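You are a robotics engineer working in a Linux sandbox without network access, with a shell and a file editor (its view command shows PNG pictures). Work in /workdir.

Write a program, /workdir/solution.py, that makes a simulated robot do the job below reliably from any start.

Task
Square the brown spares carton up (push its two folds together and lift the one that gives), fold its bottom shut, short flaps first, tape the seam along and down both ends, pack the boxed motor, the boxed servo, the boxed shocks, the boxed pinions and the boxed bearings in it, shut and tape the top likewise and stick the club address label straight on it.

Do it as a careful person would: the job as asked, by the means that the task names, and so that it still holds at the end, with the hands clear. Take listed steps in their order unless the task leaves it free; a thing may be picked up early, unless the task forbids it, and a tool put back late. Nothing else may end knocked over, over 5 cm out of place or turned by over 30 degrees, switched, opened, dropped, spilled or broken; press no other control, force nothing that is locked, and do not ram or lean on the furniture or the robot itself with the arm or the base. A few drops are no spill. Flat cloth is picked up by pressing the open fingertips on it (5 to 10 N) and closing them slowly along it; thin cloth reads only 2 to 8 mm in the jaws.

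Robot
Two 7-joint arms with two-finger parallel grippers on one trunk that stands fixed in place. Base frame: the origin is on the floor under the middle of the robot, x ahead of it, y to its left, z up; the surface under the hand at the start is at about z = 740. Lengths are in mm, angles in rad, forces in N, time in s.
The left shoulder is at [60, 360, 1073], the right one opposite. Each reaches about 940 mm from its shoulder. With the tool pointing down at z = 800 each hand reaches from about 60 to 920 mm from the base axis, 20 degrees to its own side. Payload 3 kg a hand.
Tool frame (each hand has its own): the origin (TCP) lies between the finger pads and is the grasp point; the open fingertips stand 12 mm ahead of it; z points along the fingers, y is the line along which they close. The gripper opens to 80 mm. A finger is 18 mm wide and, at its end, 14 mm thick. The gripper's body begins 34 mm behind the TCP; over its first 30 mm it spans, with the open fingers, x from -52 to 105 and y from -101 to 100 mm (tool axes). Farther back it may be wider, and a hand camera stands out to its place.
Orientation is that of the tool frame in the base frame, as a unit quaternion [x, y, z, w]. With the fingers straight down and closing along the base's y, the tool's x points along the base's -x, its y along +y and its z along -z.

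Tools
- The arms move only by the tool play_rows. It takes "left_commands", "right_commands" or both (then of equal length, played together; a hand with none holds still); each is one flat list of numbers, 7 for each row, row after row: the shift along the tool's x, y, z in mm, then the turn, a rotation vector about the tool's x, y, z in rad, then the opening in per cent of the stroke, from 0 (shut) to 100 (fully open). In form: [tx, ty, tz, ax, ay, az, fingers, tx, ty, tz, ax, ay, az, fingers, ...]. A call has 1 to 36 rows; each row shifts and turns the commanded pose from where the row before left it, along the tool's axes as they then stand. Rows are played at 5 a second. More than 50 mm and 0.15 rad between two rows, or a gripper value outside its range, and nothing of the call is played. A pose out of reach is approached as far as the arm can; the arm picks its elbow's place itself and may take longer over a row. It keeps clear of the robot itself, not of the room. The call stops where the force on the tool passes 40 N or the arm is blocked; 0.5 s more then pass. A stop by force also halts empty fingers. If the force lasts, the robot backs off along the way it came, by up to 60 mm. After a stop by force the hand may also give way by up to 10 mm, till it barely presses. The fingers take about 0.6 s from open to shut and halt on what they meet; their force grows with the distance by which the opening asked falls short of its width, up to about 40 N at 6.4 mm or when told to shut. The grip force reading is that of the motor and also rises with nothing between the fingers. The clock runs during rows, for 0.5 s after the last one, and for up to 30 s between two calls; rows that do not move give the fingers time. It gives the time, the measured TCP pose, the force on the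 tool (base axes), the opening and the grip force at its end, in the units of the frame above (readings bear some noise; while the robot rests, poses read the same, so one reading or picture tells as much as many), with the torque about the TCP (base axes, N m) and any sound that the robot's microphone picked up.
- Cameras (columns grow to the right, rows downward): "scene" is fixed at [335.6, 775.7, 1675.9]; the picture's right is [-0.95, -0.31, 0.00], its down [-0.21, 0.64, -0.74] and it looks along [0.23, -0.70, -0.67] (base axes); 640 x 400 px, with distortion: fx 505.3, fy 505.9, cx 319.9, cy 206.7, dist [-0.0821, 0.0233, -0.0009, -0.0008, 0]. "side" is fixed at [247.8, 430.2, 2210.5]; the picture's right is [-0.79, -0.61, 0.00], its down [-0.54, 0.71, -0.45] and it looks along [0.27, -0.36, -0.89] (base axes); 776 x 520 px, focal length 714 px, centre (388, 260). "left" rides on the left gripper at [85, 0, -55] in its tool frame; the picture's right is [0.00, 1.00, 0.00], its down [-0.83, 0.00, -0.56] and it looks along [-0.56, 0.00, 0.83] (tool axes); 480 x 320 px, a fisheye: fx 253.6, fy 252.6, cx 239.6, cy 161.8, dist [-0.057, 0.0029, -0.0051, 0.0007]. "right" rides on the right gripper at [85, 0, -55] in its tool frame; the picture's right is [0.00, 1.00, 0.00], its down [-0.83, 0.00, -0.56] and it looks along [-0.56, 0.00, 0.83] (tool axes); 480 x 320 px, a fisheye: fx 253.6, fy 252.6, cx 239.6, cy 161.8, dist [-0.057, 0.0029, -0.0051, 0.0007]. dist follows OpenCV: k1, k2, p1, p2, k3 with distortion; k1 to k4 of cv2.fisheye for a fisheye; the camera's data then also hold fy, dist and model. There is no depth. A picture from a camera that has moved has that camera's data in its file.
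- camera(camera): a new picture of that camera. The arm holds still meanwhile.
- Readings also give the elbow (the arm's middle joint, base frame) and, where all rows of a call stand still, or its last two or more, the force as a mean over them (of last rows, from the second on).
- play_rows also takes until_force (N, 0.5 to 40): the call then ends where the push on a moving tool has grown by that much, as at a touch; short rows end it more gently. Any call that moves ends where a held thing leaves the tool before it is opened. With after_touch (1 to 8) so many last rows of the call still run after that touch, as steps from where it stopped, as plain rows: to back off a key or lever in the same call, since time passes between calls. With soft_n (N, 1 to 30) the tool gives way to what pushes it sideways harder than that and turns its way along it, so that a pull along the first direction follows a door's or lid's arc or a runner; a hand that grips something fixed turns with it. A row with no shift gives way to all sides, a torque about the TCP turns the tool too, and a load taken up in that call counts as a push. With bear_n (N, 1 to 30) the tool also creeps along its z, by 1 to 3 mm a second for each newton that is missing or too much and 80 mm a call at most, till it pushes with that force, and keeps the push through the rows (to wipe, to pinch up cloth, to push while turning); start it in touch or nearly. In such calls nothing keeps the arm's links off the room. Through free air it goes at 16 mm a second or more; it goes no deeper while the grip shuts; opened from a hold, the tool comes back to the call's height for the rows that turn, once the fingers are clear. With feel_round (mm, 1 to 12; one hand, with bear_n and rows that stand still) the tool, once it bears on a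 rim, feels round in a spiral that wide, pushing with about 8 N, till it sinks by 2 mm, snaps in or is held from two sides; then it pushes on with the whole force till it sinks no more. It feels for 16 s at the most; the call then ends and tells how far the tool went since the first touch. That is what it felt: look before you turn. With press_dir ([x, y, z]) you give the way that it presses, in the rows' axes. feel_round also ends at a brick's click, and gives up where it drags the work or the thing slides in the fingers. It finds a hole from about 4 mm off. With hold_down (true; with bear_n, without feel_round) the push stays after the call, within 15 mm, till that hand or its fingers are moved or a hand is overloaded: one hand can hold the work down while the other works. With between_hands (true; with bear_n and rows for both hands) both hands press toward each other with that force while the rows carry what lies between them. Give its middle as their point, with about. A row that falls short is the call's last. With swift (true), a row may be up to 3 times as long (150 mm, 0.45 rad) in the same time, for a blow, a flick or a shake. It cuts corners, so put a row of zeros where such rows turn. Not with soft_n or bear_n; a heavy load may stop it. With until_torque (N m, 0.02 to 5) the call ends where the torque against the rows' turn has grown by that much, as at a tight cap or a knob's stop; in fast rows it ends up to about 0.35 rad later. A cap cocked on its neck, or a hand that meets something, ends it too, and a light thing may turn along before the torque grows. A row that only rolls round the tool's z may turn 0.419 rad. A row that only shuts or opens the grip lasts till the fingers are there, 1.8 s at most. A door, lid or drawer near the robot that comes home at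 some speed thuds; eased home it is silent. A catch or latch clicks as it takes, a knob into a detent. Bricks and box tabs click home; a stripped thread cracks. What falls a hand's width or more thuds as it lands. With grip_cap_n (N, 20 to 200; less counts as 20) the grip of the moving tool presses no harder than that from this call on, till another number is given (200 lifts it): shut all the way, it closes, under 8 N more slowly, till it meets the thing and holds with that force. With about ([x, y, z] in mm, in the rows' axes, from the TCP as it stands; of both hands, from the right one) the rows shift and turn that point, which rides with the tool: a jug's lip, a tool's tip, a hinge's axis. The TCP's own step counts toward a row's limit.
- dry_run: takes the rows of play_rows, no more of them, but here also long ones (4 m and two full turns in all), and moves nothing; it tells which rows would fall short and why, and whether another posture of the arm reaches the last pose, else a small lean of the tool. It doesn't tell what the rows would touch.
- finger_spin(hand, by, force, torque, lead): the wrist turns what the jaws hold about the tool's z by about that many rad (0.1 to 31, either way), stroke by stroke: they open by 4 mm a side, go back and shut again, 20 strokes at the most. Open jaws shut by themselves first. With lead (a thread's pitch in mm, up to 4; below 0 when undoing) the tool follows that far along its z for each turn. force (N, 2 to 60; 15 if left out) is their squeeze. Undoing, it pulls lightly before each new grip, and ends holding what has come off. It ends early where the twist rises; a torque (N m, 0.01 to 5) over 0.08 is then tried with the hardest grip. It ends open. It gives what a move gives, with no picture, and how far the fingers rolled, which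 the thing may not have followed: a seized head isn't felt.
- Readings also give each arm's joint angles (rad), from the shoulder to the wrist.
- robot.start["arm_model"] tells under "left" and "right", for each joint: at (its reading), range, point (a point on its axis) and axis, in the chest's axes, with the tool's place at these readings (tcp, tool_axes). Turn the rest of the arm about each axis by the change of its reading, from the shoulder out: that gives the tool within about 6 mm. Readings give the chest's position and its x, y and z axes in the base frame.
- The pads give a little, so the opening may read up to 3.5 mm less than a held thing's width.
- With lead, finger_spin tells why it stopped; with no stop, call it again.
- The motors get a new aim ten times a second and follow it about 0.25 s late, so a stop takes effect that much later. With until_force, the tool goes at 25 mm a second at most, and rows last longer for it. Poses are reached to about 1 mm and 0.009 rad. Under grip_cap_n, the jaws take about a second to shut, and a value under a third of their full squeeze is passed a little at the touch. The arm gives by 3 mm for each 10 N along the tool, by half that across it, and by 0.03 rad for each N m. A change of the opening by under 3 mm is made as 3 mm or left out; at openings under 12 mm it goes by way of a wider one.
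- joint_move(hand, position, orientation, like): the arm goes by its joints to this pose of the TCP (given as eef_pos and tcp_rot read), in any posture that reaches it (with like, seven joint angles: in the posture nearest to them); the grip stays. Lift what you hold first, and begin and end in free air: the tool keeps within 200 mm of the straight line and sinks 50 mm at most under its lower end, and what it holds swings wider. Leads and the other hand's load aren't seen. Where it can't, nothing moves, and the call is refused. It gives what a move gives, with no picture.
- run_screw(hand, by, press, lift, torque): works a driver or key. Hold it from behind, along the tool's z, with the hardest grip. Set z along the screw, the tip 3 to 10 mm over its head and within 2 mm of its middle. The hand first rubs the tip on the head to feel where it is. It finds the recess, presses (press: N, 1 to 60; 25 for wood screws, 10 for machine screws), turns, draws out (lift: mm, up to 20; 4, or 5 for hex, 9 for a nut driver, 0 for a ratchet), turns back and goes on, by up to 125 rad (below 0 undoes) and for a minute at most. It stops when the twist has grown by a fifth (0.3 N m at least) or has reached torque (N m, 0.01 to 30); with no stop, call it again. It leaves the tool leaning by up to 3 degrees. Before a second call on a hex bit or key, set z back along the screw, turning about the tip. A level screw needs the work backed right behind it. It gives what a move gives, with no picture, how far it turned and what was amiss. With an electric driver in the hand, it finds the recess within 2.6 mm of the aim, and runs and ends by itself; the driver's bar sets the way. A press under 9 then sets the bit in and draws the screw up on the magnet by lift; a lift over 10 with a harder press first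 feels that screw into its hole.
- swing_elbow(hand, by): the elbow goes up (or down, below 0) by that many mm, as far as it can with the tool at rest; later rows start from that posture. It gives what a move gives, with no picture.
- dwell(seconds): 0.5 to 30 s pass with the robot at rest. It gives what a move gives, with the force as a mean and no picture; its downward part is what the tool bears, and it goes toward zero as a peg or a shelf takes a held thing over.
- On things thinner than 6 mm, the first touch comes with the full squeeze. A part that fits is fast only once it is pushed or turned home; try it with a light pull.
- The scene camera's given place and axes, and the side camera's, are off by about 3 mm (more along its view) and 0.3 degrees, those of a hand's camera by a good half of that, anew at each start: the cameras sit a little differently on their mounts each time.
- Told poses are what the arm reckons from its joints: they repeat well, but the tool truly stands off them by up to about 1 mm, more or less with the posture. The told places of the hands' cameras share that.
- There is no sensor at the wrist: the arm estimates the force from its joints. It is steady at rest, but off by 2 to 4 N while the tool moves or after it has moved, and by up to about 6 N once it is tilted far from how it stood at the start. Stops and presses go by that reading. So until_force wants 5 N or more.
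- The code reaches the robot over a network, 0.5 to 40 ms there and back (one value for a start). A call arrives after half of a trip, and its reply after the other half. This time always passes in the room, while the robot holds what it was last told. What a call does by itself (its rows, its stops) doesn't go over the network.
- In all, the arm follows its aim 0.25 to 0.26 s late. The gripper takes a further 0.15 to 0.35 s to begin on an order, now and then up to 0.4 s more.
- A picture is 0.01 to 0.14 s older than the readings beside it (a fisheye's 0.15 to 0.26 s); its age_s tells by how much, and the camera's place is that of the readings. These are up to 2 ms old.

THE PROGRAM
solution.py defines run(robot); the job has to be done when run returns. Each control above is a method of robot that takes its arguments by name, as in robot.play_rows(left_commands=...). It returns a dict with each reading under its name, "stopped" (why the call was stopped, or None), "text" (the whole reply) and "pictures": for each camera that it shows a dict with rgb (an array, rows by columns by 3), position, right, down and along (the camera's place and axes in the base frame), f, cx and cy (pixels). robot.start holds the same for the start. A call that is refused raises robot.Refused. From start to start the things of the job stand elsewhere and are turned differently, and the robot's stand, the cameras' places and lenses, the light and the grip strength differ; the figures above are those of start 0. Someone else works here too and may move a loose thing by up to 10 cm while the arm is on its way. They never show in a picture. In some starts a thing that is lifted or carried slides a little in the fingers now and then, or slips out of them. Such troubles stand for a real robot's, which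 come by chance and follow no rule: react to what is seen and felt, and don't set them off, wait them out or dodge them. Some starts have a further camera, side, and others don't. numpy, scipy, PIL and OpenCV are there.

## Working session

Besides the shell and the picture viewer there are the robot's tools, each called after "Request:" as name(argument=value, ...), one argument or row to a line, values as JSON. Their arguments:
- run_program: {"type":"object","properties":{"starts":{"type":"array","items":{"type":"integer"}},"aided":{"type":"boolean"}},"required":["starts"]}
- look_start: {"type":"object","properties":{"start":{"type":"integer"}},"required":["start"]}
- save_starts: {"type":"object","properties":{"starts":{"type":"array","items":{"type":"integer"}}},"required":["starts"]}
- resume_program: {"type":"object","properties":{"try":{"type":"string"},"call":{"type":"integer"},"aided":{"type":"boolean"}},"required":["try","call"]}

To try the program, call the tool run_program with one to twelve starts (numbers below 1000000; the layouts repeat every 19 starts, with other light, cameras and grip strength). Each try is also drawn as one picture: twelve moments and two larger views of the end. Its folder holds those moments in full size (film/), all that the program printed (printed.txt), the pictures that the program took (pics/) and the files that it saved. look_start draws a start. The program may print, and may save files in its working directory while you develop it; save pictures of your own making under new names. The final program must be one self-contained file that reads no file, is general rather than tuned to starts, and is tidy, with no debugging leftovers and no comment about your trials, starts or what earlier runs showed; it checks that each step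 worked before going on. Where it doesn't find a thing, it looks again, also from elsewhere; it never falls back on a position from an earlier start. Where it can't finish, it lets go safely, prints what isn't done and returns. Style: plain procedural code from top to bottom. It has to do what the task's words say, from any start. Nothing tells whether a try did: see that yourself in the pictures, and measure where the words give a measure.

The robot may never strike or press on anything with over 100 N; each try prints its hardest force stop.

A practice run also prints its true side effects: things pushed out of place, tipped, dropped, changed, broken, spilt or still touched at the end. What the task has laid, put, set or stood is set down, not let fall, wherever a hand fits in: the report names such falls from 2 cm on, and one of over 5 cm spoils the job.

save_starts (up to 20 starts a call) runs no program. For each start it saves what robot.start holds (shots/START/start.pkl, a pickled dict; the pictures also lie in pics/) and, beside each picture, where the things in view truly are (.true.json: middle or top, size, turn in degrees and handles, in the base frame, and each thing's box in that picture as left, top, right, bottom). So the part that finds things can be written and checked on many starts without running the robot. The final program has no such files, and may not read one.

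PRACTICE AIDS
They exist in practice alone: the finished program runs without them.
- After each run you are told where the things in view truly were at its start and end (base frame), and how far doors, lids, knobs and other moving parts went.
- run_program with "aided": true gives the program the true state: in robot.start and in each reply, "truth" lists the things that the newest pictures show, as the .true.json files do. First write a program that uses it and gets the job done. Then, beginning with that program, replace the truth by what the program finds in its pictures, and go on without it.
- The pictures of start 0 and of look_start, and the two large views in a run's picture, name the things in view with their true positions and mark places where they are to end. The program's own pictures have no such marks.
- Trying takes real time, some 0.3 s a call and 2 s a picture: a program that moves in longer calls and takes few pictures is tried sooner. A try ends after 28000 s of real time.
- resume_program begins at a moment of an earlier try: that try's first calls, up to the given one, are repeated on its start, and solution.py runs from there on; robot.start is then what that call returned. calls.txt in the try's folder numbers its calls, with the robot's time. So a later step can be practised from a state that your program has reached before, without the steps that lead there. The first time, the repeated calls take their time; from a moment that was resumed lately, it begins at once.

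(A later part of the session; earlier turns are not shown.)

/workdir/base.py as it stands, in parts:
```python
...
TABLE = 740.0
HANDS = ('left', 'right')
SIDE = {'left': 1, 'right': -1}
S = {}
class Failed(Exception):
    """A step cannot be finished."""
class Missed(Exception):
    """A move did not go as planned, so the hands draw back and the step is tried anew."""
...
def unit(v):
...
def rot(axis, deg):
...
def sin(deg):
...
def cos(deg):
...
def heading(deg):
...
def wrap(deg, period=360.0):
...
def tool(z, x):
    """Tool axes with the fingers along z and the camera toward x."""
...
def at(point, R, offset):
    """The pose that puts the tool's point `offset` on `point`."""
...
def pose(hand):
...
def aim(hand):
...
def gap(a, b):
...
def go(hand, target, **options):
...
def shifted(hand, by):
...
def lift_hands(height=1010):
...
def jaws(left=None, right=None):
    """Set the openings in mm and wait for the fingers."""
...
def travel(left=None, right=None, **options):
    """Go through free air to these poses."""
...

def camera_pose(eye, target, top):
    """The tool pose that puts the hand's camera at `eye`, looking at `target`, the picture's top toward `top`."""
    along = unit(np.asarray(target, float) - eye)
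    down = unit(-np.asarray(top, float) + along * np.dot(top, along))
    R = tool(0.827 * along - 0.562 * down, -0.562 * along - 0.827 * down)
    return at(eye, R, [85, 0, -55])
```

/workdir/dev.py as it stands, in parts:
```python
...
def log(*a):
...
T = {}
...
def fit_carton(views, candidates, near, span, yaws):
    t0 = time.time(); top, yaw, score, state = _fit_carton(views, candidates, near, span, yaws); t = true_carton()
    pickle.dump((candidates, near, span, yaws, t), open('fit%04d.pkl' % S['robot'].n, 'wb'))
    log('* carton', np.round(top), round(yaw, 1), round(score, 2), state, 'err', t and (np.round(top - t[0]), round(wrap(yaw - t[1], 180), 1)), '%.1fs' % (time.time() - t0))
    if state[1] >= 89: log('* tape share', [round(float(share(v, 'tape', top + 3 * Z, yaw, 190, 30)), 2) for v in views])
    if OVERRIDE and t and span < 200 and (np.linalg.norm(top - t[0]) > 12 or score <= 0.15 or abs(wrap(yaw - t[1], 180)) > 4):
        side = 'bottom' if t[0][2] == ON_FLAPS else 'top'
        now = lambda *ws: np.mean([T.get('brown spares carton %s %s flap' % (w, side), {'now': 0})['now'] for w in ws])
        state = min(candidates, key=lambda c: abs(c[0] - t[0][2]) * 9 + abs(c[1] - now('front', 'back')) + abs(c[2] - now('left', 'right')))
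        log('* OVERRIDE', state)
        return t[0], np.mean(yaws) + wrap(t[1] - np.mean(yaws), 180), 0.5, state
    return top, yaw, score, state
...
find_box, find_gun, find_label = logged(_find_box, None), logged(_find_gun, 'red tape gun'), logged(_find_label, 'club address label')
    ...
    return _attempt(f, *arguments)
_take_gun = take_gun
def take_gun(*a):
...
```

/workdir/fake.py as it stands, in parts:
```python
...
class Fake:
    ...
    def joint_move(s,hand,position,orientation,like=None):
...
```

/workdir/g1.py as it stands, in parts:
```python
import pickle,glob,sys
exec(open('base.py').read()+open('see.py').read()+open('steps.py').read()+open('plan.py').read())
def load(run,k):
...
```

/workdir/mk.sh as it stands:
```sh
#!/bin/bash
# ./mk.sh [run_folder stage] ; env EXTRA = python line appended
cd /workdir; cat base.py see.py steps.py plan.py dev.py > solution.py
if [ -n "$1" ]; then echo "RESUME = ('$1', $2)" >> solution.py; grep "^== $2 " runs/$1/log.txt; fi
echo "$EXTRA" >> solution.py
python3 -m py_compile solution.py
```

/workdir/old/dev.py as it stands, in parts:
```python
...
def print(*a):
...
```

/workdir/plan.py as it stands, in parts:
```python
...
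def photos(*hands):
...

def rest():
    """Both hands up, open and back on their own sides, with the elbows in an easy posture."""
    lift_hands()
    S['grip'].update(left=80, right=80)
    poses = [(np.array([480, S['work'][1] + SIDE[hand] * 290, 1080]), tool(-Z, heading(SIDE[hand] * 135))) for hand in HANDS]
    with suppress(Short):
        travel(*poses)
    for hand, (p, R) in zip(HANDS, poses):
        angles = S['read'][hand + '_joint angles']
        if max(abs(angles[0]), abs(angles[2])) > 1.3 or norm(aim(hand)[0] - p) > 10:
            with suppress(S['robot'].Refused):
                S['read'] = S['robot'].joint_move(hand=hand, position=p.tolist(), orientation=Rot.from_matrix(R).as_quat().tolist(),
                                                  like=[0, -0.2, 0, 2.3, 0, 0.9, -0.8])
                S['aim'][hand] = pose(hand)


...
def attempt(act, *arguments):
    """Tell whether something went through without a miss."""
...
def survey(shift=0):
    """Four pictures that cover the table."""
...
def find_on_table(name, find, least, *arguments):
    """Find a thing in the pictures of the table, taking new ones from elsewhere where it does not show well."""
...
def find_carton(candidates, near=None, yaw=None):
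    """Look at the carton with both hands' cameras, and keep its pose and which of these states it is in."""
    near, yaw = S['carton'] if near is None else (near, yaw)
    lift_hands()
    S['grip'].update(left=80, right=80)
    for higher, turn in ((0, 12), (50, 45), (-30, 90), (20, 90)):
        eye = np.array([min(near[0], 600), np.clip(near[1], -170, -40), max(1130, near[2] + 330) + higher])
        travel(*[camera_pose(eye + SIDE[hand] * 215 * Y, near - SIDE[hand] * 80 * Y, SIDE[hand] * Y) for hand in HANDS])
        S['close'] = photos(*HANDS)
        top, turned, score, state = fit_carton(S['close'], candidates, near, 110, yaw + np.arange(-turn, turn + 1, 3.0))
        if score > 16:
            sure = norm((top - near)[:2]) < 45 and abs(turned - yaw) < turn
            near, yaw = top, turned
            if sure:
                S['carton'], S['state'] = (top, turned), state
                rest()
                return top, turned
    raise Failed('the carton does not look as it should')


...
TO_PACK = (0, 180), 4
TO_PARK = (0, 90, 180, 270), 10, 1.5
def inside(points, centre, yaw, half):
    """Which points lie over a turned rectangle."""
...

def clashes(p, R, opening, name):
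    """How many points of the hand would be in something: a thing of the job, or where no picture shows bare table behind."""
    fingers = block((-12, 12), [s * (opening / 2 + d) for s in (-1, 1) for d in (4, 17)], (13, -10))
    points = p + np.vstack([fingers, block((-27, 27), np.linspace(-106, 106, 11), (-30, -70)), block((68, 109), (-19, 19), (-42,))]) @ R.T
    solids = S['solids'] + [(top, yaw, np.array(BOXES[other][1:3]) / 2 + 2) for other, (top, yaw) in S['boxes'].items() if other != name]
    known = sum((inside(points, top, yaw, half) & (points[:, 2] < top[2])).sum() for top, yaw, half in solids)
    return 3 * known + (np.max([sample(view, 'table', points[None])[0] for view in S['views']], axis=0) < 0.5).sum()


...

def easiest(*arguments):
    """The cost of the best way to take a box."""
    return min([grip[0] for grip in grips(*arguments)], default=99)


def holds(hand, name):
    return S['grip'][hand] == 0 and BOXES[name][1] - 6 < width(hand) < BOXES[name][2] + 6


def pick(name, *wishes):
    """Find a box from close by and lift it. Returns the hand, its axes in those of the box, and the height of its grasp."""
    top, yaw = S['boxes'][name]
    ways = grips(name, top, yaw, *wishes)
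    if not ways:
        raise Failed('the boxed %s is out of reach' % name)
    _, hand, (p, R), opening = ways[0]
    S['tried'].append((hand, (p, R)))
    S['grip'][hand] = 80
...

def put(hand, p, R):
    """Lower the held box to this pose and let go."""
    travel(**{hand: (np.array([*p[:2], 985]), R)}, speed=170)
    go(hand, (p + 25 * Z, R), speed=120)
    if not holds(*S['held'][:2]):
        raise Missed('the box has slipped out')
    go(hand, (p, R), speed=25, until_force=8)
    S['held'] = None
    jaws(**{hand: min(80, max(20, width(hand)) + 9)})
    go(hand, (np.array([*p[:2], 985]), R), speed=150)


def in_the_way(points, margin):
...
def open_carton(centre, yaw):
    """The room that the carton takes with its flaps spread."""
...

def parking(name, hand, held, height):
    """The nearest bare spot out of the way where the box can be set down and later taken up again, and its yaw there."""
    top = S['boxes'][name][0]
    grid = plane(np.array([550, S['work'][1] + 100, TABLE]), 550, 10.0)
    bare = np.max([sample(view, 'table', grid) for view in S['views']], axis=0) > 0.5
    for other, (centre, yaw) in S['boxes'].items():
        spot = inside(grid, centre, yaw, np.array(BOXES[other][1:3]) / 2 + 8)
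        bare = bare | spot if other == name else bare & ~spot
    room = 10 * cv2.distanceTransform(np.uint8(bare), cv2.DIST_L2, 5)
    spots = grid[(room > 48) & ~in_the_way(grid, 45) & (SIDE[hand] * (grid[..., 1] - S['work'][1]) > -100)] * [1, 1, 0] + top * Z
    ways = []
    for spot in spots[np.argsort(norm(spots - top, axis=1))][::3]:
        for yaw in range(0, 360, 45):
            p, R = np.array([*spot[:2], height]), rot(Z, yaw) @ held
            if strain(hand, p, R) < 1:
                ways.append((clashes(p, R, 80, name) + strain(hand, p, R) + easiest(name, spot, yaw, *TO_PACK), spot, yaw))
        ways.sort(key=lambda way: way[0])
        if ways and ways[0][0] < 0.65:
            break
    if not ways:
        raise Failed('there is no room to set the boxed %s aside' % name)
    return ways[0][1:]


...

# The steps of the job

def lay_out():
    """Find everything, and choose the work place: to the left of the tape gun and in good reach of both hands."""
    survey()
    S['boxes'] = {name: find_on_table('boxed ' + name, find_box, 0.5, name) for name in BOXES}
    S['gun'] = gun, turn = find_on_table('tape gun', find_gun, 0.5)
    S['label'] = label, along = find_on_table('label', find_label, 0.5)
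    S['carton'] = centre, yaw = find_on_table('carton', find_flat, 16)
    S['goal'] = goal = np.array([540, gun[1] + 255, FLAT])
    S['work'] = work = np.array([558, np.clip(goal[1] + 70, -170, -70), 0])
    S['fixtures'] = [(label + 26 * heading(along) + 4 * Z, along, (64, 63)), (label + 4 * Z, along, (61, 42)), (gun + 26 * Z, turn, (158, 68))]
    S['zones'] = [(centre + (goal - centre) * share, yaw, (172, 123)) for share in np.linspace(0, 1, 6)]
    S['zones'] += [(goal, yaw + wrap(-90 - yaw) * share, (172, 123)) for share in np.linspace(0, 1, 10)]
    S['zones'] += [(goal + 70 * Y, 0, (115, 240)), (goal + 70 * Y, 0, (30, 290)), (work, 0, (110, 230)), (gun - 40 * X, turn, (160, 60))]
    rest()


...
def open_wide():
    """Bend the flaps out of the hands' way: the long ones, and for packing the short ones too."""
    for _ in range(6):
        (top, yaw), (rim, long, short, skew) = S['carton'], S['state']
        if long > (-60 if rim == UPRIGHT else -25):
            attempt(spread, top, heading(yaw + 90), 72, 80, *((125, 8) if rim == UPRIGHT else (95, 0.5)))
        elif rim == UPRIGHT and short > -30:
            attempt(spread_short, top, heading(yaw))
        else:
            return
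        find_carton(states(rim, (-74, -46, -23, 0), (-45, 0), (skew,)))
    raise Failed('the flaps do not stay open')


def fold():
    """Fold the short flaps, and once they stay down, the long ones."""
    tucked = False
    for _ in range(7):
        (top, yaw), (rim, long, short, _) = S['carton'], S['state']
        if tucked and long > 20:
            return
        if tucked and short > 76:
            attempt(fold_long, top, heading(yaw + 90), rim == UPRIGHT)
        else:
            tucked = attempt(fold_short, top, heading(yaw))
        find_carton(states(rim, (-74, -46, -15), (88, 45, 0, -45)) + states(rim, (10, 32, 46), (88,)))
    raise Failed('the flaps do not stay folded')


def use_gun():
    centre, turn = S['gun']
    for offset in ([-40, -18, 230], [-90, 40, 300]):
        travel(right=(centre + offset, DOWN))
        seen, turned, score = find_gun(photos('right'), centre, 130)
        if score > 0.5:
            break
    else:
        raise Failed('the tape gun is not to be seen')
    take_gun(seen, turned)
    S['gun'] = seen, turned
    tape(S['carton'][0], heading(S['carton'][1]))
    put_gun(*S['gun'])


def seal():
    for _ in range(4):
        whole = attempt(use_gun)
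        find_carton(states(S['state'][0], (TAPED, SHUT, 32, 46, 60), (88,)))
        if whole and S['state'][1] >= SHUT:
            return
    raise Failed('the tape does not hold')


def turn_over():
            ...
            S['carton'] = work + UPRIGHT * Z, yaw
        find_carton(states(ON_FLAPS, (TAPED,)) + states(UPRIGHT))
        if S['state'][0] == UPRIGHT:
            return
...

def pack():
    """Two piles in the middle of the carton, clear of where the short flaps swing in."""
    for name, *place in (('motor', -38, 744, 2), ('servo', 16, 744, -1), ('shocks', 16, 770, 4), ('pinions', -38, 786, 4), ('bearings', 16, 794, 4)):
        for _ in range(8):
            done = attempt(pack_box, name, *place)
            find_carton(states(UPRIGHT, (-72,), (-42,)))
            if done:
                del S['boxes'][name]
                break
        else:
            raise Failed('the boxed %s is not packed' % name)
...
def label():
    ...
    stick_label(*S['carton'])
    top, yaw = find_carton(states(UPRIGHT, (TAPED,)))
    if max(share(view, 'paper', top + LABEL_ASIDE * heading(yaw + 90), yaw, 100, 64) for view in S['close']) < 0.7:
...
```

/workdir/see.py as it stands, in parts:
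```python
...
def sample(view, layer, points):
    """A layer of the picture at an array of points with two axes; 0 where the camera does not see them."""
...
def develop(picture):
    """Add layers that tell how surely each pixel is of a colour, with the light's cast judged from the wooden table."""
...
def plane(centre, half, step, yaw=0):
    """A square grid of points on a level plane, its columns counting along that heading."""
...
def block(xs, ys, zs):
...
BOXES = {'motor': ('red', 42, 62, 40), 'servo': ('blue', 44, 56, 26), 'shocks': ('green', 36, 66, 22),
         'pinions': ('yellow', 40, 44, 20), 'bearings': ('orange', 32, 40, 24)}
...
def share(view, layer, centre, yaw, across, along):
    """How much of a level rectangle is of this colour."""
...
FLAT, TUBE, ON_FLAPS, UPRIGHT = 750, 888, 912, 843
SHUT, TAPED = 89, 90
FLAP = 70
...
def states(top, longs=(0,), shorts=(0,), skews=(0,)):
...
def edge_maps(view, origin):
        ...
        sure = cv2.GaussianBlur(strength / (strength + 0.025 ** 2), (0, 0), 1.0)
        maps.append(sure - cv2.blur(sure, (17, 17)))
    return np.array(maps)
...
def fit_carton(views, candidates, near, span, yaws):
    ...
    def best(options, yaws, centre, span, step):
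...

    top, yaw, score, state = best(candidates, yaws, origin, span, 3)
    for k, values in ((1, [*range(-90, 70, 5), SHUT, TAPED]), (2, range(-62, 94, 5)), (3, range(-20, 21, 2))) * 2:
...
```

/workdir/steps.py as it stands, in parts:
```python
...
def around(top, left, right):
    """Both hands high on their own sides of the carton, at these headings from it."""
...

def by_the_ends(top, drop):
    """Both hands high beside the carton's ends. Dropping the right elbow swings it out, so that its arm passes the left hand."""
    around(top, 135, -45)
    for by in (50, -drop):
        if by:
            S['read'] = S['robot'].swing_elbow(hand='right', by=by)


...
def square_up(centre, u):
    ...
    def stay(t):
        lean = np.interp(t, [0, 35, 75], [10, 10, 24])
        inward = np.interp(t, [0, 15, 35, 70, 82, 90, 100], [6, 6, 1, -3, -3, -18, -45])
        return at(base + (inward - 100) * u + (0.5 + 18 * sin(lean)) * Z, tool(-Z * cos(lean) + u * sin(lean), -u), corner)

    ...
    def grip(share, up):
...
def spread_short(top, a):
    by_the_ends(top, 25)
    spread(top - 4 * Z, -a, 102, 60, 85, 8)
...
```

```bash
cd /workdir && mkdir -p old/v074 && cp base.py see.py steps.py plan.py dev.py old/v074/ && python3 - <<'EOF'
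import re
def sub(f,a,b,n=1):
    s=open(f).read(); assert s.count(a)>=1,(f,a); open(f,'w').write(s.replace(a,b) if n==0 else s.replace(a,b,n))
# base
sub('base.py','''def camera_pose(''','''def posture(hand, target, like):
    """Go to a pose by the joints, so that the arm stands about like these angles."""
    with suppress(S['robot'].Refused):
        S['read'] = S['robot'].joint_move(hand=hand, position=target[0].tolist(), orientation=Rot.from_matrix(target[1]).as_quat().tolist(), like=like)
        S['aim'][hand] = pose(hand)


def camera_pose(''')
# see
sub('see.py',"maps.append(sure - cv2.blur(sure, (17, 17)))","maps.append(sure - cv2.blur(sure, (17, 17)) - 0.05 * seen[..., 0])")
sub('see.py',"SHUT, TAPED = 89, 90","TUCKED, TAPED = 88, 90")
s=open('see.py').read(); i=s.index("    top, yaw, score, state = best(candidates, yaws, origin, span, 3)")
s=s[:i]+'''    def refined(top, yaw, _, state):
        for k, step in ((3, 2), (1, 5), (2, 5)) * 2:
            top, yaw, score, state = best([state], yaw + np.arange(-3, 3.1, 0.5), top, 5, 0.5)
            if state[0] != FLAT and state[k] < TUCKED and (k == 3 or state[0] != TUBE):
                top, yaw, score, state = best([(*state[:k], state[k] + step * n, *state[k + 1:]) for n in range(-3, 4)], [yaw], top, 4, 1)
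        return top, yaw, score, state

    rough = sorted([best([state], yaws, origin, span, 3) for state in candidates], key=lambda fit: -fit[2])
    return max([refined(*fit) for fit in rough[:3]], key=lambda fit: fit[2])
'''
open('see.py','w').write(s)
# steps
sub('steps.py','''def by_the_ends(top, drop):
    """Both hands high beside the carton's ends. Dropping the right elbow swings it out, so that its arm passes the left hand."""
    around(top, 135, -45)
    for by in (50, -drop):
        if by:
            S['read'] = S['robot'].swing_elbow(hand='right', by=by)
''','''def by_the_ends(top, swing):
    """Both hands high beside the carton's ends. With its elbow swung out, the right arm passes the left hand."""
    around(top, 135, -45)
    posture('right', aim('right'), [0.2 - swing / 2, 0.55, swing - 0.1, 1.3, 0.2 - swing / 2, 1.5, -2.2])
''')
sub('steps.py','by_the_ends(top, 25)','by_the_ends(top, 0.8)',0)
sub('steps.py','np.interp(t, [0, 35, 75], [10, 10, 24])','np.interp(t, [40, 75], [2, 24])')
sub('steps.py','(0.5 + 18 * sin(lean))','(1.5 + 16 * sin(lean))')
# plan
sub('plan.py','''        angles = S['read'][hand + '_joint angles']
        if max(abs(angles[0]), abs(angles[2])) > 1.3 or norm(aim(hand)[0] - p) > 10:
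            with suppress(S['robot'].Refused):
                S['read'] = S['robot'].joint_move(hand=hand, position=p.tolist(), orientation=Rot.from_matrix(R).as_quat().tolist(),
                                                  like=[0, -0.2, 0, 2.3, 0, 0.9, -0.8])
                S['aim'][hand] = pose(hand)
''','''        if abs(S['read'][hand + '_joint angles'][2]) > 0.7 or norm(aim(hand)[0] - p) > 10:
            posture(hand, (p, R), [0, -0.2, 0, 2.3, 0, 0.9, -0.8])
''')
sub('plan.py',"poses = [(np.array([480, S['work'][1] + SIDE[hand] * 290, 1080]), tool(-Z, heading(SIDE[hand] * 135))) for hand in HANDS]",
 "poses = [(resting(hand), tool(-Z, heading(SIDE[hand] * 135))) for hand in HANDS]")
sub('plan.py','''def rest():''','''def resting(hand):
    return np.array([480, S['work'][1] + SIDE[hand] * 290, 1080])


def rest():''')
sub('plan.py',"if score > 16:","if score > 5:")
sub('plan.py',"find_flat, 16)","find_flat, 3)")
s=open('plan.py').read(); i=s.index("def clashes("); j=s.index("def easiest(")
s=s[:i]+'''def clashes(p, R, opening, name, spare=0):
    """How many points of the hand would be in something: a thing of the job, or where no picture shows bare table behind."""
    points = [block((-12, 12), [s * (opening / 2 + d) for s in (-1, 1) for d in (4, 17)], (13, -10)),
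              block((-27 - spare, 27 + spare), np.linspace(-106 - spare, 106 + spare, 11), (-30, -70)),
              block((-55 - spare, 68, 109 + spare), (-21 - spare, 21 + spare), (-44,))]
    points = p + np.vstack(points) @ R.T
    solids = S['solids'] + [(top, yaw, np.array(BOXES[other][1:3]) / 2 + 2) for other, (top, yaw) in S['boxes'].items() if other != name]
    known = sum((inside(points, top, yaw, half) & (points[:, 2] < top[2])).sum() for top, yaw, half in solids)
    return 5 * known + (np.max([sample(view, 'table', points[None])[0] for view in S['views']], axis=0) < 0.5).sum()


def strain(hand, p, R):
    """How far a pose lies outside what the arm does with ease, or under the other arm; 3 and more is out of reach."""
    wrist = (p - 200 * R[:, 2] - [60, SIDE[hand] * 360, 0])[:2]
    camera = np.degrees(np.arctan2(R[1, 0], R[0, 0]) - np.arctan2(wrist[1], wrist[0]))
    crossing = min(SIDE[hand] * (S['work'][1] - p[1]), 720 - p[0])
    failed = sum(other == hand and (np.array(gap(tried, (p, R))) < (12, 0.3)).all() for other, tried in S['tried'])
    return max(0, (340 - norm(wrist)) / 40, (norm(wrist) - 770) / 8, (crossing - 20) / 20) + 3 * (abs(wrap(camera + SIDE[hand] * 45)) < 35) + 2 * failed


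def grips(name, top, yaw, turns, deep, right_cost=0):
    """Ways to take a box, so deep under its top, the freest first: cost, hand, pose and opening."""
    found, p = [(99, None, None, None)], top - min(deep, BOXES[name][3] - 18) * Z
    for hand in HANDS:
        for turn in turns:
            opening = min(80, BOXES[name][1 if turn % 180 else 2] + 18)
            for tilt in (0, 14, -14, 28):
                R = tool(-Z * cos(tilt) + heading(yaw + turn) * sin(tilt), heading(yaw + turn))
                if strain(hand, p, R) < 3:
                    liking = abs(tilt) / 20 + np.hypot(p[0] - 60, p[1] - SIDE[hand] * 360) / 2000 + right_cost * (hand == 'right')
                    found.append((clashes(p, R, opening, name) + strain(hand, p, R) + liking, hand, (p, R), opening))
    return sorted(found, key=lambda grip: grip[0])


def drags(name):
    """Ways to slide a box toward the robot under two shut fingers, the freest first: cost, hand, pose and shift."""
    top, found = S['boxes'][name][0], []
    for shift in [80 * heading(way) for way in range(120, 241, 20)]:
        lane = top + np.linspace(0.7, 1.4, 5)[:, None] * shift + np.linspace(-0.4, 0.4, 5)[:, None, None] * np.cross(Z, shift)
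        blocked = (~bare(name, lane * [1, 1, 0] + TABLE * Z)).sum()
        for hand in HANDS:
            for lean in (0, 14, 26):
                for camera in range(0, 360, 15):
                    R = tool(-Z * cos(lean) - unit(shift) * sin(lean), heading(camera))
                    p, _ = at(top, R, [-9 * np.tanh(9 * R[2, 0]), -14 * np.tanh(9 * R[2, 1]), 12])
                    if strain(hand, p, R) < 3:
                        cost = sum(clashes(p + share * shift + 2 * Z, R, 0, name) for share in (0, 0.5, 1))
                        found.append((cost + blocked + strain(hand, p, R) + lean / 30, hand, (p, R), shift))
    if not found:
        raise Failed('the boxed %s is out of reach' % name)
    return sorted(found, key=lambda drag: drag[0])


'''+s[j:]
i=s.index("def easiest("); j=s.index("def holds(")
s=s[:i]+'''def easiest(*arguments):
    """The cost of the best way to take a box."""
    return grips(*arguments)[0][0]


'''+s[j:]
i=s.index("def pick("); j=s.index("def put(")
s=s[:i]+'''def look_at_box(name, *wishes):
    """Find a box anew from close by, with the hand that is likely to take it. Returns that hand."""
    top, yaw = S['boxes'][name]
    cost, hand, target, _ = grips(name, top, yaw, *wishes)[0]
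    _, hand, (p, R), _ = (cost, hand, target, None) if hand else drags(name)[0]
    S['tried'].append((hand, (p, R)))
    S['grip'][hand] = 80
    travel(**{hand: (p - 235 * R[:, 2], R)})
    go(hand, (p - 170 * R[:, 2], R))
    S['tried'].pop()
    S['views'] += photos(hand)
    seen, turned, score = find_box(S['views'][-1:], name, top, 110)
    if score < 0.6:
        rest()
        survey()
        seen, turned = find_on_table('boxed ' + name, find_box, 0.5, name)
    S['boxes'][name] = seen, turned
    if score < 0.6 or norm(seen - top) > 15:
        raise Missed('the box has moved')
    return hand


def hover(looked, hand, p, R):
    """Bring a hand over a pose at a box, after the one that has looked at it."""
    if hand != looked:
        rest()
    S['tried'].append((hand, (p, R)))
    if gap(aim(hand), (p - 170 * R[:, 2], R))[1] > 0.1 or hand != looked:
        travel(**{hand: (p - 235 * R[:, 2], R)})
    go(hand, [(p - 170 * R[:, 2], R), (p - 45 * R[:, 2], R)], speed=150)


def draw_out(name, looked):
    _, hand, (p, R), shift = drags(name)[0]
    S['grip'][hand] = 1
    hover(looked, hand, p, R)
    go(hand, (p - 6 * Z, R), speed=25, until_force=6)
    if aim(hand)[0][2] > p[2] + 5:
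        raise Missed('something is under the hand')
    go(hand, [(p - 2.5 * Z, R), (p - 2.5 * Z + shift, R)], speed=40)
    go(hand, shifted(hand, 20 * Z), speed=50)
    S['boxes'][name] = S['boxes'][name][0] + shift, S['boxes'][name][1]
    lift_hands()
    rest()


def pick(name, looked, *wishes):
    """Lift a box. Returns the hand, its axes in those of the box, and the height of its grasp."""
    top, yaw = S['boxes'][name]
    _, hand, (p, R), opening = grips(name, top, yaw, *wishes)[0]
    S['grip'][hand] = opening
    hover(looked, hand, p, R)
    if go(hand, (p, R), speed=25, until_force=12):
        raise Missed('something is under the fingers')
    jaws(**{hand: 0})
    S['held'] = hand, name, (p, R)
    if not holds(hand, name):
        raise Missed('the box is not in the fingers')
    S['tried'].pop()
    go(hand, shifted(hand, 20 * Z), speed=50)
    go(hand, (np.array([*p[:2], 985]), R), speed=150)
    return hand, rot(Z, -yaw) @ R, p[2]


'''+s[j:]
i=s.index("def parking("); j=s.index("# The steps of the job")
s=s[:i]+'''def bare(name, grid):
    """Where on a grid the table is free for this box."""
    free = np.max([sample(view, 'table', grid) for view in S['views']], axis=0) > 0.5
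    for other, (centre, yaw) in S['boxes'].items():
        spot = inside(grid, centre, yaw, np.array(BOXES[other][1:3]) / 2 + 8)
        free = free | spot if other == name else free & ~spot
    return free


def parking(name, hand, held, height):
    """The nearest bare spot out of the way where the box can be set down and later taken up again, and its yaw there."""
    top = S['boxes'][name][0]
    grid = plane(np.array([550, S['work'][1] + 100, TABLE]), 550, 10.0)
    room = 10 * cv2.distanceTransform(np.uint8(bare(name, grid)), cv2.DIST_L2, 5)
    spots = grid[(room > 48) & ~in_the_way(grid, 45) & (SIDE[hand] * (grid[..., 1] - S['work'][1]) > -100)] * [1, 1, 0] + top * Z
    ways = []
    for spot in spots[np.argsort(norm(spots - top, axis=1))][::3]:
        for yaw in range(0, 360, 45):
            p, R = np.array([*spot[:2], height]), rot(Z, yaw) @ held
            cost = strain(hand, p, R) + clashes(p, R, 80, name) + clashes(p, R, 80, name, 14)
            if strain(hand, p, R) < 1 and (not ways or cost < ways[0][0]):
                ways = sorted(ways + [(cost + easiest(name, spot, yaw, *TO_PACK), spot, yaw)], key=lambda way: way[0])
        if ways and ways[0][0] < 0.65:
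            break
    if not ways:
        raise Failed('there is no room to set the boxed %s aside' % name)
    return ways[0][1:]


def park(name):
    """Set a box aside, or first draw it out of a place that is too tight for a grip."""
    S['solids'] = S['fixtures']
    looked = look_at_box(name, *TO_PARK)
    cost = easiest(name, *S['boxes'][name], *TO_PARK)
    if cost > 4 and drags(name)[0][0] < cost:
        return draw_out(name, looked)
    hand, held, height = pick(name, looked, *TO_PARK)
    S['solids'] = S['fixtures'] + open_carton(S['work'], 0)
    spot, yaw = parking(name, hand, held, height)
    put(hand, np.array([*spot[:2], height]), rot(Z, yaw) @ held)
    S['boxes'][name] = spot, yaw
    S['parked'].append(name)
    if hand == 'right':
        rest()


def pack_box(name, across, level, deep):
    """Put a box in the carton, or first set it where the hand has room to take it as it has to."""
    top, yaw = S['carton']
    S['solids'] = S['fixtures']
    looked = look_at_box(name, TO_PACK[0], deep)
    if easiest(name, *S['boxes'][name], TO_PACK[0], deep) > 5:
        rest()
        return park(name)
    hand, held, height = pick(name, looked, TO_PACK[0], deep)
    R = tool(-Z, heading(yaw + SIDE[hand] * 90)) @ tool(-Z, held[:, 0]).T @ held
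    p = top + across * heading(yaw + 90)
    p[2] = max(809 + 22 * R[2, 0], level + height - TABLE + 2)
    put(hand, p, R)
    del S['boxes'][name]


'''+s[j:]
open('plan.py','w').write(s)
sub('plan.py','np.array([540, gun[1] + 255, FLAT])','np.array([min(540, gun[0] - 125), gun[1] + 255, FLAT])')
sub('plan.py','''    for name, *place in (('motor',''','''    S['fixtures'] = S['fixtures'] + open_carton(*S['carton'])
    for name, *place in (('motor',''')
sub('plan.py','''            done = attempt(pack_box, name, *place)
            find_carton(states(UPRIGHT, (-72,), (-42,)))
            if done:
                del S['boxes'][name]
                break
''','''            attempt(pack_box, name, *place)
            find_carton(states(UPRIGHT, (-72,), (-42,)))
            if name not in S['boxes']:
                break
''')
s=open('plan.py').read(); i=s.index("def fold("); j=s.index("def use_gun(")
s=s[:i]+'''def fold():
    """Fold the short flaps, and once they stay down, the long ones."""
    tucked = False
    for _ in range(7):
        (top, yaw), (rim, long, short, skew) = S['carton'], S['state']
        if tucked and long > 20:
            return
        if tucked and short == TUCKED:
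            tucked = attempt(fold_long, top, heading(yaw + 90), rim == UPRIGHT)
            find_carton(states(rim, (-74, -46, -15, 15, 46), (TUCKED,)))
        elif long > -25:
            open_wide()
        else:
            tucked = attempt(fold_short, top, heading(yaw))
            find_carton(states(rim, (long,), (-45, 0, 45, TUCKED), {skew, 0}))
    raise Failed('the flaps do not stay folded')


'''+s[j:]
open('plan.py','w').write(s)
sub('plan.py','''        find_carton(states(S['state'][0], (TAPED, SHUT, 32, 46, 60), (88,)))
        if whole and S['state'][1] >= SHUT:
            return
''','''        top, yaw = find_carton(states(S['state'][0], (TAPED, 46), (TUCKED,)))
        if whole and min(share(view, 'tape', top + 3 * Z, yaw, 190, 30) for view in S['close']) > 0.6:
            return
''')
sub('plan.py',"states(ON_FLAPS, (TAPED,)) + states(UPRIGHT)","states(ON_FLAPS, (TAPED,), (TUCKED,)) + states(UPRIGHT)")
sub('plan.py',"states(UPRIGHT, (TAPED,))","states(UPRIGHT, (TAPED,), (TUCKED,))")
sub('plan.py',"find_carton(states(rim, (-74, -46, -23, 0), (-45, 0), (skew,)))","find_carton(states(rim, (-74, -46, -15), {-45, short}, (skew,)))")
sub('dev.py',"if state[1] >= 89:","if candidates[0][1] == 90:")
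EOF
cat bench.py | head -50; ls -la cases.pkl
```

```text
# benchmark: best score near the truth against best score elsewhere (coarse stage)
import sys,pickle,re
exec(open('tv.py').read())
def pk(run,n): 
    v,T=pickle.load(open(glob.glob('runs/%s/pic%04d_*.pkl'%(run,n))[0],'rb')); return v,T
def cases(pattern='0[67]*'):
    out=[]
    for f in sorted(glob.glob('runs/%s/fit*.pkl'%pattern)):
        run,n=f.split('/')[1],int(f[-8:-4]); c,near,span,yaws,t=pickle.load(open(f,'rb'))
        if span>200 or t is None or run=='068_start24' or len(glob.glob('runs/%s/pic%04d_left.pkl'%(run,n-1)))==0: continue
        if np.linalg.norm((t[0]-near)[:2])>100 or abs(wrap(t[1]-np.mean(yaws),180))>np.ptp(yaws)/2 or np.ptp(yaws)>30: continue
        out.append((run,n,c,near,span,yaws,t))
    return out
def tables(views,c,near,span,yaws,step=3.0):
    shapes={s:carton_edges(*s) for s in c}; level=np.mean([e[...,2].mean() for e in shapes.values()]); shapes={s:e-level*Z for s,e in shapes.items()}
    centre=np.array([*near[:2],level]); size=max(abs(np.vstack(s)[...,:2]).max() for s in shapes.values())*1.3+15; middle=round(size/step)
    for yaw in yaws:
        R,scores=rot(Z,yaw),dict.fromkeys(shapes,0)
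        for view in views:
            layers,eye=line_maps(view,plane(centre,size+span,step,yaw),step),(view['position']-centre)@R
            for key,shape in shapes.items():
                cells=[(eye+(part-eye)*eye[2]/(eye[2]-part[...,2:]))[...,:2]/step+middle for part in shape]
                for layer,kernel in zip(layers,line_stencil(cells,2*middle+1,step)): scores[key]=scores[key]+cv2.matchTemplate(layer,kernel,cv2.TM_CCORR)/len(views)
        for key,t in scores.items():
            g=(np.arange(len(t))-(len(t)-1)/2)*step; yield key,yaw,t,centre[:2]+g[None,:,None]*R[:2,0]+g[:,None,None]*R[:2,1]
def margin(case,V):
    run,n,c,near,span,yaws,t=case; good,bad=-1,-1
    for key,yaw,tb,P in tables(V,c,near,span,yaws):
        d=np.linalg.norm(P-t[0][:2],axis=-1); ok=(d<12)&(key[0]==t[0][2])&(abs(wrap(yaw-t[1],180))<6.1)
        if ok.any(): good=max(good,tb[ok].max())
        far=(d>=15)|(key[0]!=t[0][2])
        bad=max(bad,tb[far].max())
    return good,bad
-rw-r--r-- 1 agent agent 45797 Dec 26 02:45 cases.pkl
```

```bash
cd /workdir && python3 - <<'EOF'
def sub(f,a,b,n=1):
    s=open(f).read(); assert s.count(a)>=1,(f,a); open(f,'w').write(s.replace(a,b) if n==0 else s.replace(a,b,n))
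sub('plan.py','''            tucked = attempt(fold_long, top''','''            attempt(fold_long, top''')
sub('plan.py','''        elif long > -25:
            open_wide()
''','')
sub('plan.py','''    cost, hand, target, _ = grips(name, top, yaw, *wishes)[0]
    _, hand, (p, R), _ = (cost, hand, target, None) if hand else drags(name)[0]
''','''    way = grips(name, top, yaw, *wishes)[0]
    _, hand, (p, R), _ = way if way[1] else drags(name)[0]
''')
sub('plan.py','''    if easiest(name, *S['boxes'][name], TO_PACK[0], deep) > 5:''','''    if easiest(name, *S['boxes'][name], TO_PACK[0], deep) > 5 + 10 * max(0, S['parked'].count(name) - 1):''')
EOF
cat > g3.py <<'EOF'
from g1 import *
import time
def pk(run,n): return pickle.load(open(glob.glob('runs/%s/pic%04d_*.pkl'%(run,n))[0],'rb'))
if sys.argv[1]=='drag':
  for run,name,n in (('074_start67','bearings',88),('074_start68','bearings',122),('074_start64','shocks',101),('074_start57','shocks',70)):
    load(run,1); S['tried']=[]; S['solids']=S['fixtures']; v,T=pk(run,n); S['views']+=[develop(v)]
    S['boxes']={name:find_box(S['views'][-1:],name,T['boxed '+name]['centre'],110)[:2]}
    t0=time.time(); D=drags(name); print(run,S['boxes'],'grip %.1f'%easiest(name,*S['boxes'][name],*TO_PARK),'%.1fs'%(time.time()-t0))
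    for c,h,(p,R),sh in D[:3]: print('  %.1f'%c,h,np.round(p),np.round(R[:,2],2),np.round(R[:,0],2),np.round(sh))
else:
  for run,n,c in (('074_start59',199,5),('074_start63',162,5),('074_start70',161,5),('074_start71',215,5),('074_start47',268,5),('074_start59',499,10),('074_start70',190,6),('074_start57',0,0),('074_start69',9,0)):
    if n==0:
        for f in sorted(glob.glob('runs/%s/fit*.pkl'%run))[1::2]:
            n=int(f[-8:-4]); cand,near,span,yaws,t=pickle.load(open(f,'rb')); V=[develop(pk(run,j)[0]) for j in (n-1,n)]
            if len(cand)>8: continue
            cand=[(a,b,88 if b==90 else c,d) for a,b,c,d in cand if b!=89]
            t0=time.time(); r=fit_carton(V,cand,near,span,yaws); print(n,np.round(r[0]),r[1],round(r[2],1),r[3],'%.0fs'%(time.time()-t0))
        continue
    cand,near,span,yaws,t=pickle.load(open('runs/%s/fit%04d.pkl'%(run,n),'rb'))
    V=[develop(pk(run,j)[0]) for j in ((n-1,n) if c else (4,5,8,9))]
    if c in(5,10): cand=states(cand[0][0],(-50 if c==5 else -75,),(-45,0,45,88),{6,0})
    if c==6: cand=states(cand[0][0],(-74,-46,-15,15,46),(88,))
    t0=time.time(); r=fit_carton(V,cand,near,span,yaws); print(run,n,np.round(near),np.round(r[0]),r[1],round(r[2],1),r[3],'%.0fs'%(time.time()-t0))
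EOF
python3 g3.py drag & python3 g3.py fit > o1.txt; wait; cat o1.txt
```

```text
074_start67 {'bearings': (array([834.30851977, -15.97649665, 764.        ]), np.float64(69.16666666666667))} grip 65.8 0.3s
  6.9 right [844. -15. 782.] [ 0.41  0.15 -0.9 ] [-0.64  0.75 -0.17] [-75. -27.   0.]
  7.4 right [842. -16. 781.] [ 0.44 -0.   -0.9 ] [-0. -1. -0.] [-80.   0.   0.]
  7.9 right [843. -16. 781.] [ 0.41  0.15 -0.9 ] [-0.47  0.88 -0.07] [-75. -27.   0.]
074_start68 {'bearings': (array([ 810.35455276, -107.0212066 ,  764.        ]), np.float64(112.5))} grip 5.6 0.3s
  11.9 right [ 817. -112.  779.] [ 0.41  0.15 -0.9 ] [-0.76 -0.48 -0.43] [-75. -27.   0.]
  12.9 right [ 818. -114.  781.] [ 0.44 -0.   -0.9 ] [-0.76 -0.54 -0.37] [-80.   0.   0.]
  12.9 right [811. -96. 781.] [ 0.34  0.28 -0.9 ] [-0.91 -0.16 -0.39] [-61. -51.   0.]
074_start64 {'shocks': (array([663.8292061 , 155.58246412, 762.        ]), np.float64(95.83333333333333))} grip 5.0 1.2s
  0.0 left [664. 156. 774.] [ 0. -0. -1.] [-0.71 -0.71  0.  ] [-80.   0.   0.]
  0.0 left [664. 156. 774.] [ 0.  0. -1.] [0.71 0.71 0.  ] [-75. -27.   0.]
  0.0 left [664. 156. 774.] [ 0.  0. -1.] [-0.87 -0.5   0.  ] [-75. -27.   0.]
074_start57 {'shocks': (array([800.34113107, -29.82479438, 762.        ]), np.float64(55.833333333333336))} grip 2.8 0.3s
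  7.9 right [808. -24. 780.] [ 0.34  0.28 -0.9 ] [-0.91  0.34 -0.23] [-61. -51.   0.]
  8.9 right [806. -19. 777.] [ 0.12  0.21 -0.97] [-0.99  0.03 -0.12] [-40. -69.   0.]
  8.9 left [801. -40. 779.] [ 0.34 -0.28 -0.9 ] [-0.91  0.16 -0.39] [-61.  51.   0.]
074_start59 199 [546. -75. 912.] [546. -75. 912.] 0.0 31.7 (912, -50, 0, 6) 6s
074_start63 162 [551. -66. 912.] [552. -66. 912.] 0.0 37.9 (912, -50, 0, 4) 5s
074_start70 161 [546. -70. 912.] [546. -70. 912.] 0.0 38.7 (912, -50, 0, 6) 5s
074_start71 215 [ 552. -166.  912.] [ 552. -166.  912.] 0.0 39.8 (912, -50, 0, 6) 5s
074_start47 268 [ 546. -170.  912.] [ 546. -172.  912.] -1.0 39.4 (912, -50, 88, 2) 4s
074_start59 499 [552. -82. 843.] [552. -83. 843.] -1.5 37.2 (843, -75, 88, -2) 4sTraceback (most recent call last):
  File "/workdir/g3.py", line 19, in <module>
    cand,near,span,yaws,t=pickle.load(open('runs/%s/fit%04d.pkl'%(run,n),'rb'))
                                      ~~~~^^^^^^^^^^^^^^^^^^^^^^^^^^^^^^^^^^^^
FileNotFoundError: [Errno 2] No such file or directory: 'runs/074_start70/fit0190.pkl'
```

```bash
cd /workdir && sed -i "s/('074_start70',190,6)/('074_start70',191,6)/; s/(('074_start59',199,5).*('074_start70',191,6)/(('074_start70',191,6)/" g3.py && sed -i 's/for lean in (0, 14, 26):/for lean in (0, 14, 26, 36):/' plan.py && python3 - <<'EOF'
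s=open('/workdir/g3.py').read()
s=s.replace("np.round(R[:,0],2),np.round(sh))","np.round(R[:,0],2),np.round(sh),[int(clashes(p+k*sh+2*Z,R,0,name)) for k in (0,.5,1)],'%.1f'%strain(h,p,R))")
open('/workdir/g3.py','w').write(s)
EOF
python3 g3.py drag & python3 g3.py fit > o1.txt; wait; cat o1.txt
```

```text
074_start67 {'bearings': (array([834.30851977, -15.97649665, 764.        ]), np.float64(69.16666666666667))} grip 65.8 0.4s
  6.2 right [838. -20. 782.] [ 0.55 -0.2  -0.81] [-0.29 -0.96  0.04] [-75.  27.   0.] [4, 1, 0] 0.0
  6.2 right [839. -16. 782.] [ 0.59 -0.   -0.81] [-0. -1. -0.] [-80.   0.   0.] [5, 0, 0] 0.0
  6.9 right [844. -15. 782.] [ 0.41  0.15 -0.9 ] [-0.64  0.75 -0.17] [-75. -27.   0.] [3, 3, 0] 0.0
074_start68 {'bearings': (array([ 810.35455276, -107.0212066 ,  764.        ]), np.float64(112.5))} grip 5.6 0.6s
  8.2 right [806. -99. 780.] [ 0.45  0.38 -0.81] [-0.74 -0.34 -0.57] [-61. -51.   0.] [7, 0, 0] 0.0
  9.2 right [806. -99. 780.] [ 0.45  0.38 -0.81] [0.74 0.34 0.57] [-61. -51.   0.] [7, 1, 0] 0.0
  10.2 right [ 816. -103.  783.] [ 0.59 -0.   -0.81] [-0.17 -0.98 -0.12] [-80.   0.   0.] [8, 1, 0] 0.0
074_start64 {'shocks': (array([663.8292061 , 155.58246412, 762.        ]), np.float64(95.83333333333333))} grip 5.0 0.8s
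  0.0 left [664. 156. 774.] [ 0. -0. -1.] [-0.71 -0.71  0.  ] [-80.   0.   0.] [0, 0, 0] 0.0
  0.0 left [664. 156. 774.] [ 0.  0. -1.] [0.71 0.71 0.  ] [-75. -27.   0.] [0, 0, 0] 0.0
  0.0 left [664. 156. 774.] [ 0.  0. -1.] [-0.87 -0.5   0.  ] [-75. -27.   0.] [0, 0, 0] 0.0
074_start57 {'shocks': (array([800.34113107, -29.82479438, 762.        ]), np.float64(55.833333333333336))} grip 2.8 0.4s
  6.2 right [805. -25. 781.] [ 0.29  0.51 -0.81] [-0.96  0.16 -0.25] [-40. -69.   0.] [4, 1, 0] 0.0
  7.2 right [803. -23. 781.] [ 0.45  0.38 -0.81] [-0.89  0.19 -0.41] [-61. -51.   0.] [5, 1, 0] 0.0
  7.2 right [798. -22. 781.] [ 0.29  0.51 -0.81] [-0.83 -0.28 -0.48] [-40. -69.   0.] [5, 1, 0] 0.0
074_start70 191 [509. -74. 912.] [510. -62. 912.] 1.5 30.0 (912, 51, 88, 2) 4s
85 [ 570. -171.  750.] -98.0 16.2 (750, 0, 0, 0) 1s
110 [ 543. -100.  750.] -91.0 13.3 (750, 0, 0, 0) 1s
119 [ 544. -100.  750.] -91.0 12.8 (750, 0, 0, 0) 1s
148 [540. -81. 888.] -89.5 18.5 (888, 0, 0, 2) 1s
173 [544. -73. 912.] -0.5 20.1 (912, 0, 0, 8) 4s
361 [548. -59. 912.] 0.0 20.2 (912, 90, 88, 0) 3s
477 [538. -60. 912.] -3.0 20.9 (912, 90, 88, 0) 3s
074_start69 9 [ 600 -150] [ 659. -206.  750.] -108.0 8.6 (750, 0, 0, 0) 12s
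```

```bash
cd /workdir && sed -i 's/go(hand, \[(p - 170 \* R\[:, 2\], R), (p - 45 \* R\[:, 2\], R)\], speed=150)/go(hand, [(p - 170 * R[:, 2], R), (p - 60 * R[:, 2], R)], speed=150)/' plan.py
python3 - <<'EOF'
s=open('/workdir/dev.py').read()
if '_grips' not in s:
    s=s.replace("_take_gun = take_gun","""_hover = hover
def hover(looked, hand, p, R):
    n = sys._getframe(1).f_locals['name']
    log('* hover', sys._getframe(1).f_code.co_name, hand, np.round(p), 'tilt', round(np.degrees(np.arccos(-R[2, 2]))), 'cam', round(np.degrees(np.arctan2(R[1, 0], R[0, 0]))), 'clash', clashes(p, R, S['grip'][hand], n))
    _hover(looked, hand, p, R)
_take_gun = take_gun""")
open('/workdir/dev.py','w').write(s)
EOF
./mk.sh
```

```text
(no output)
```

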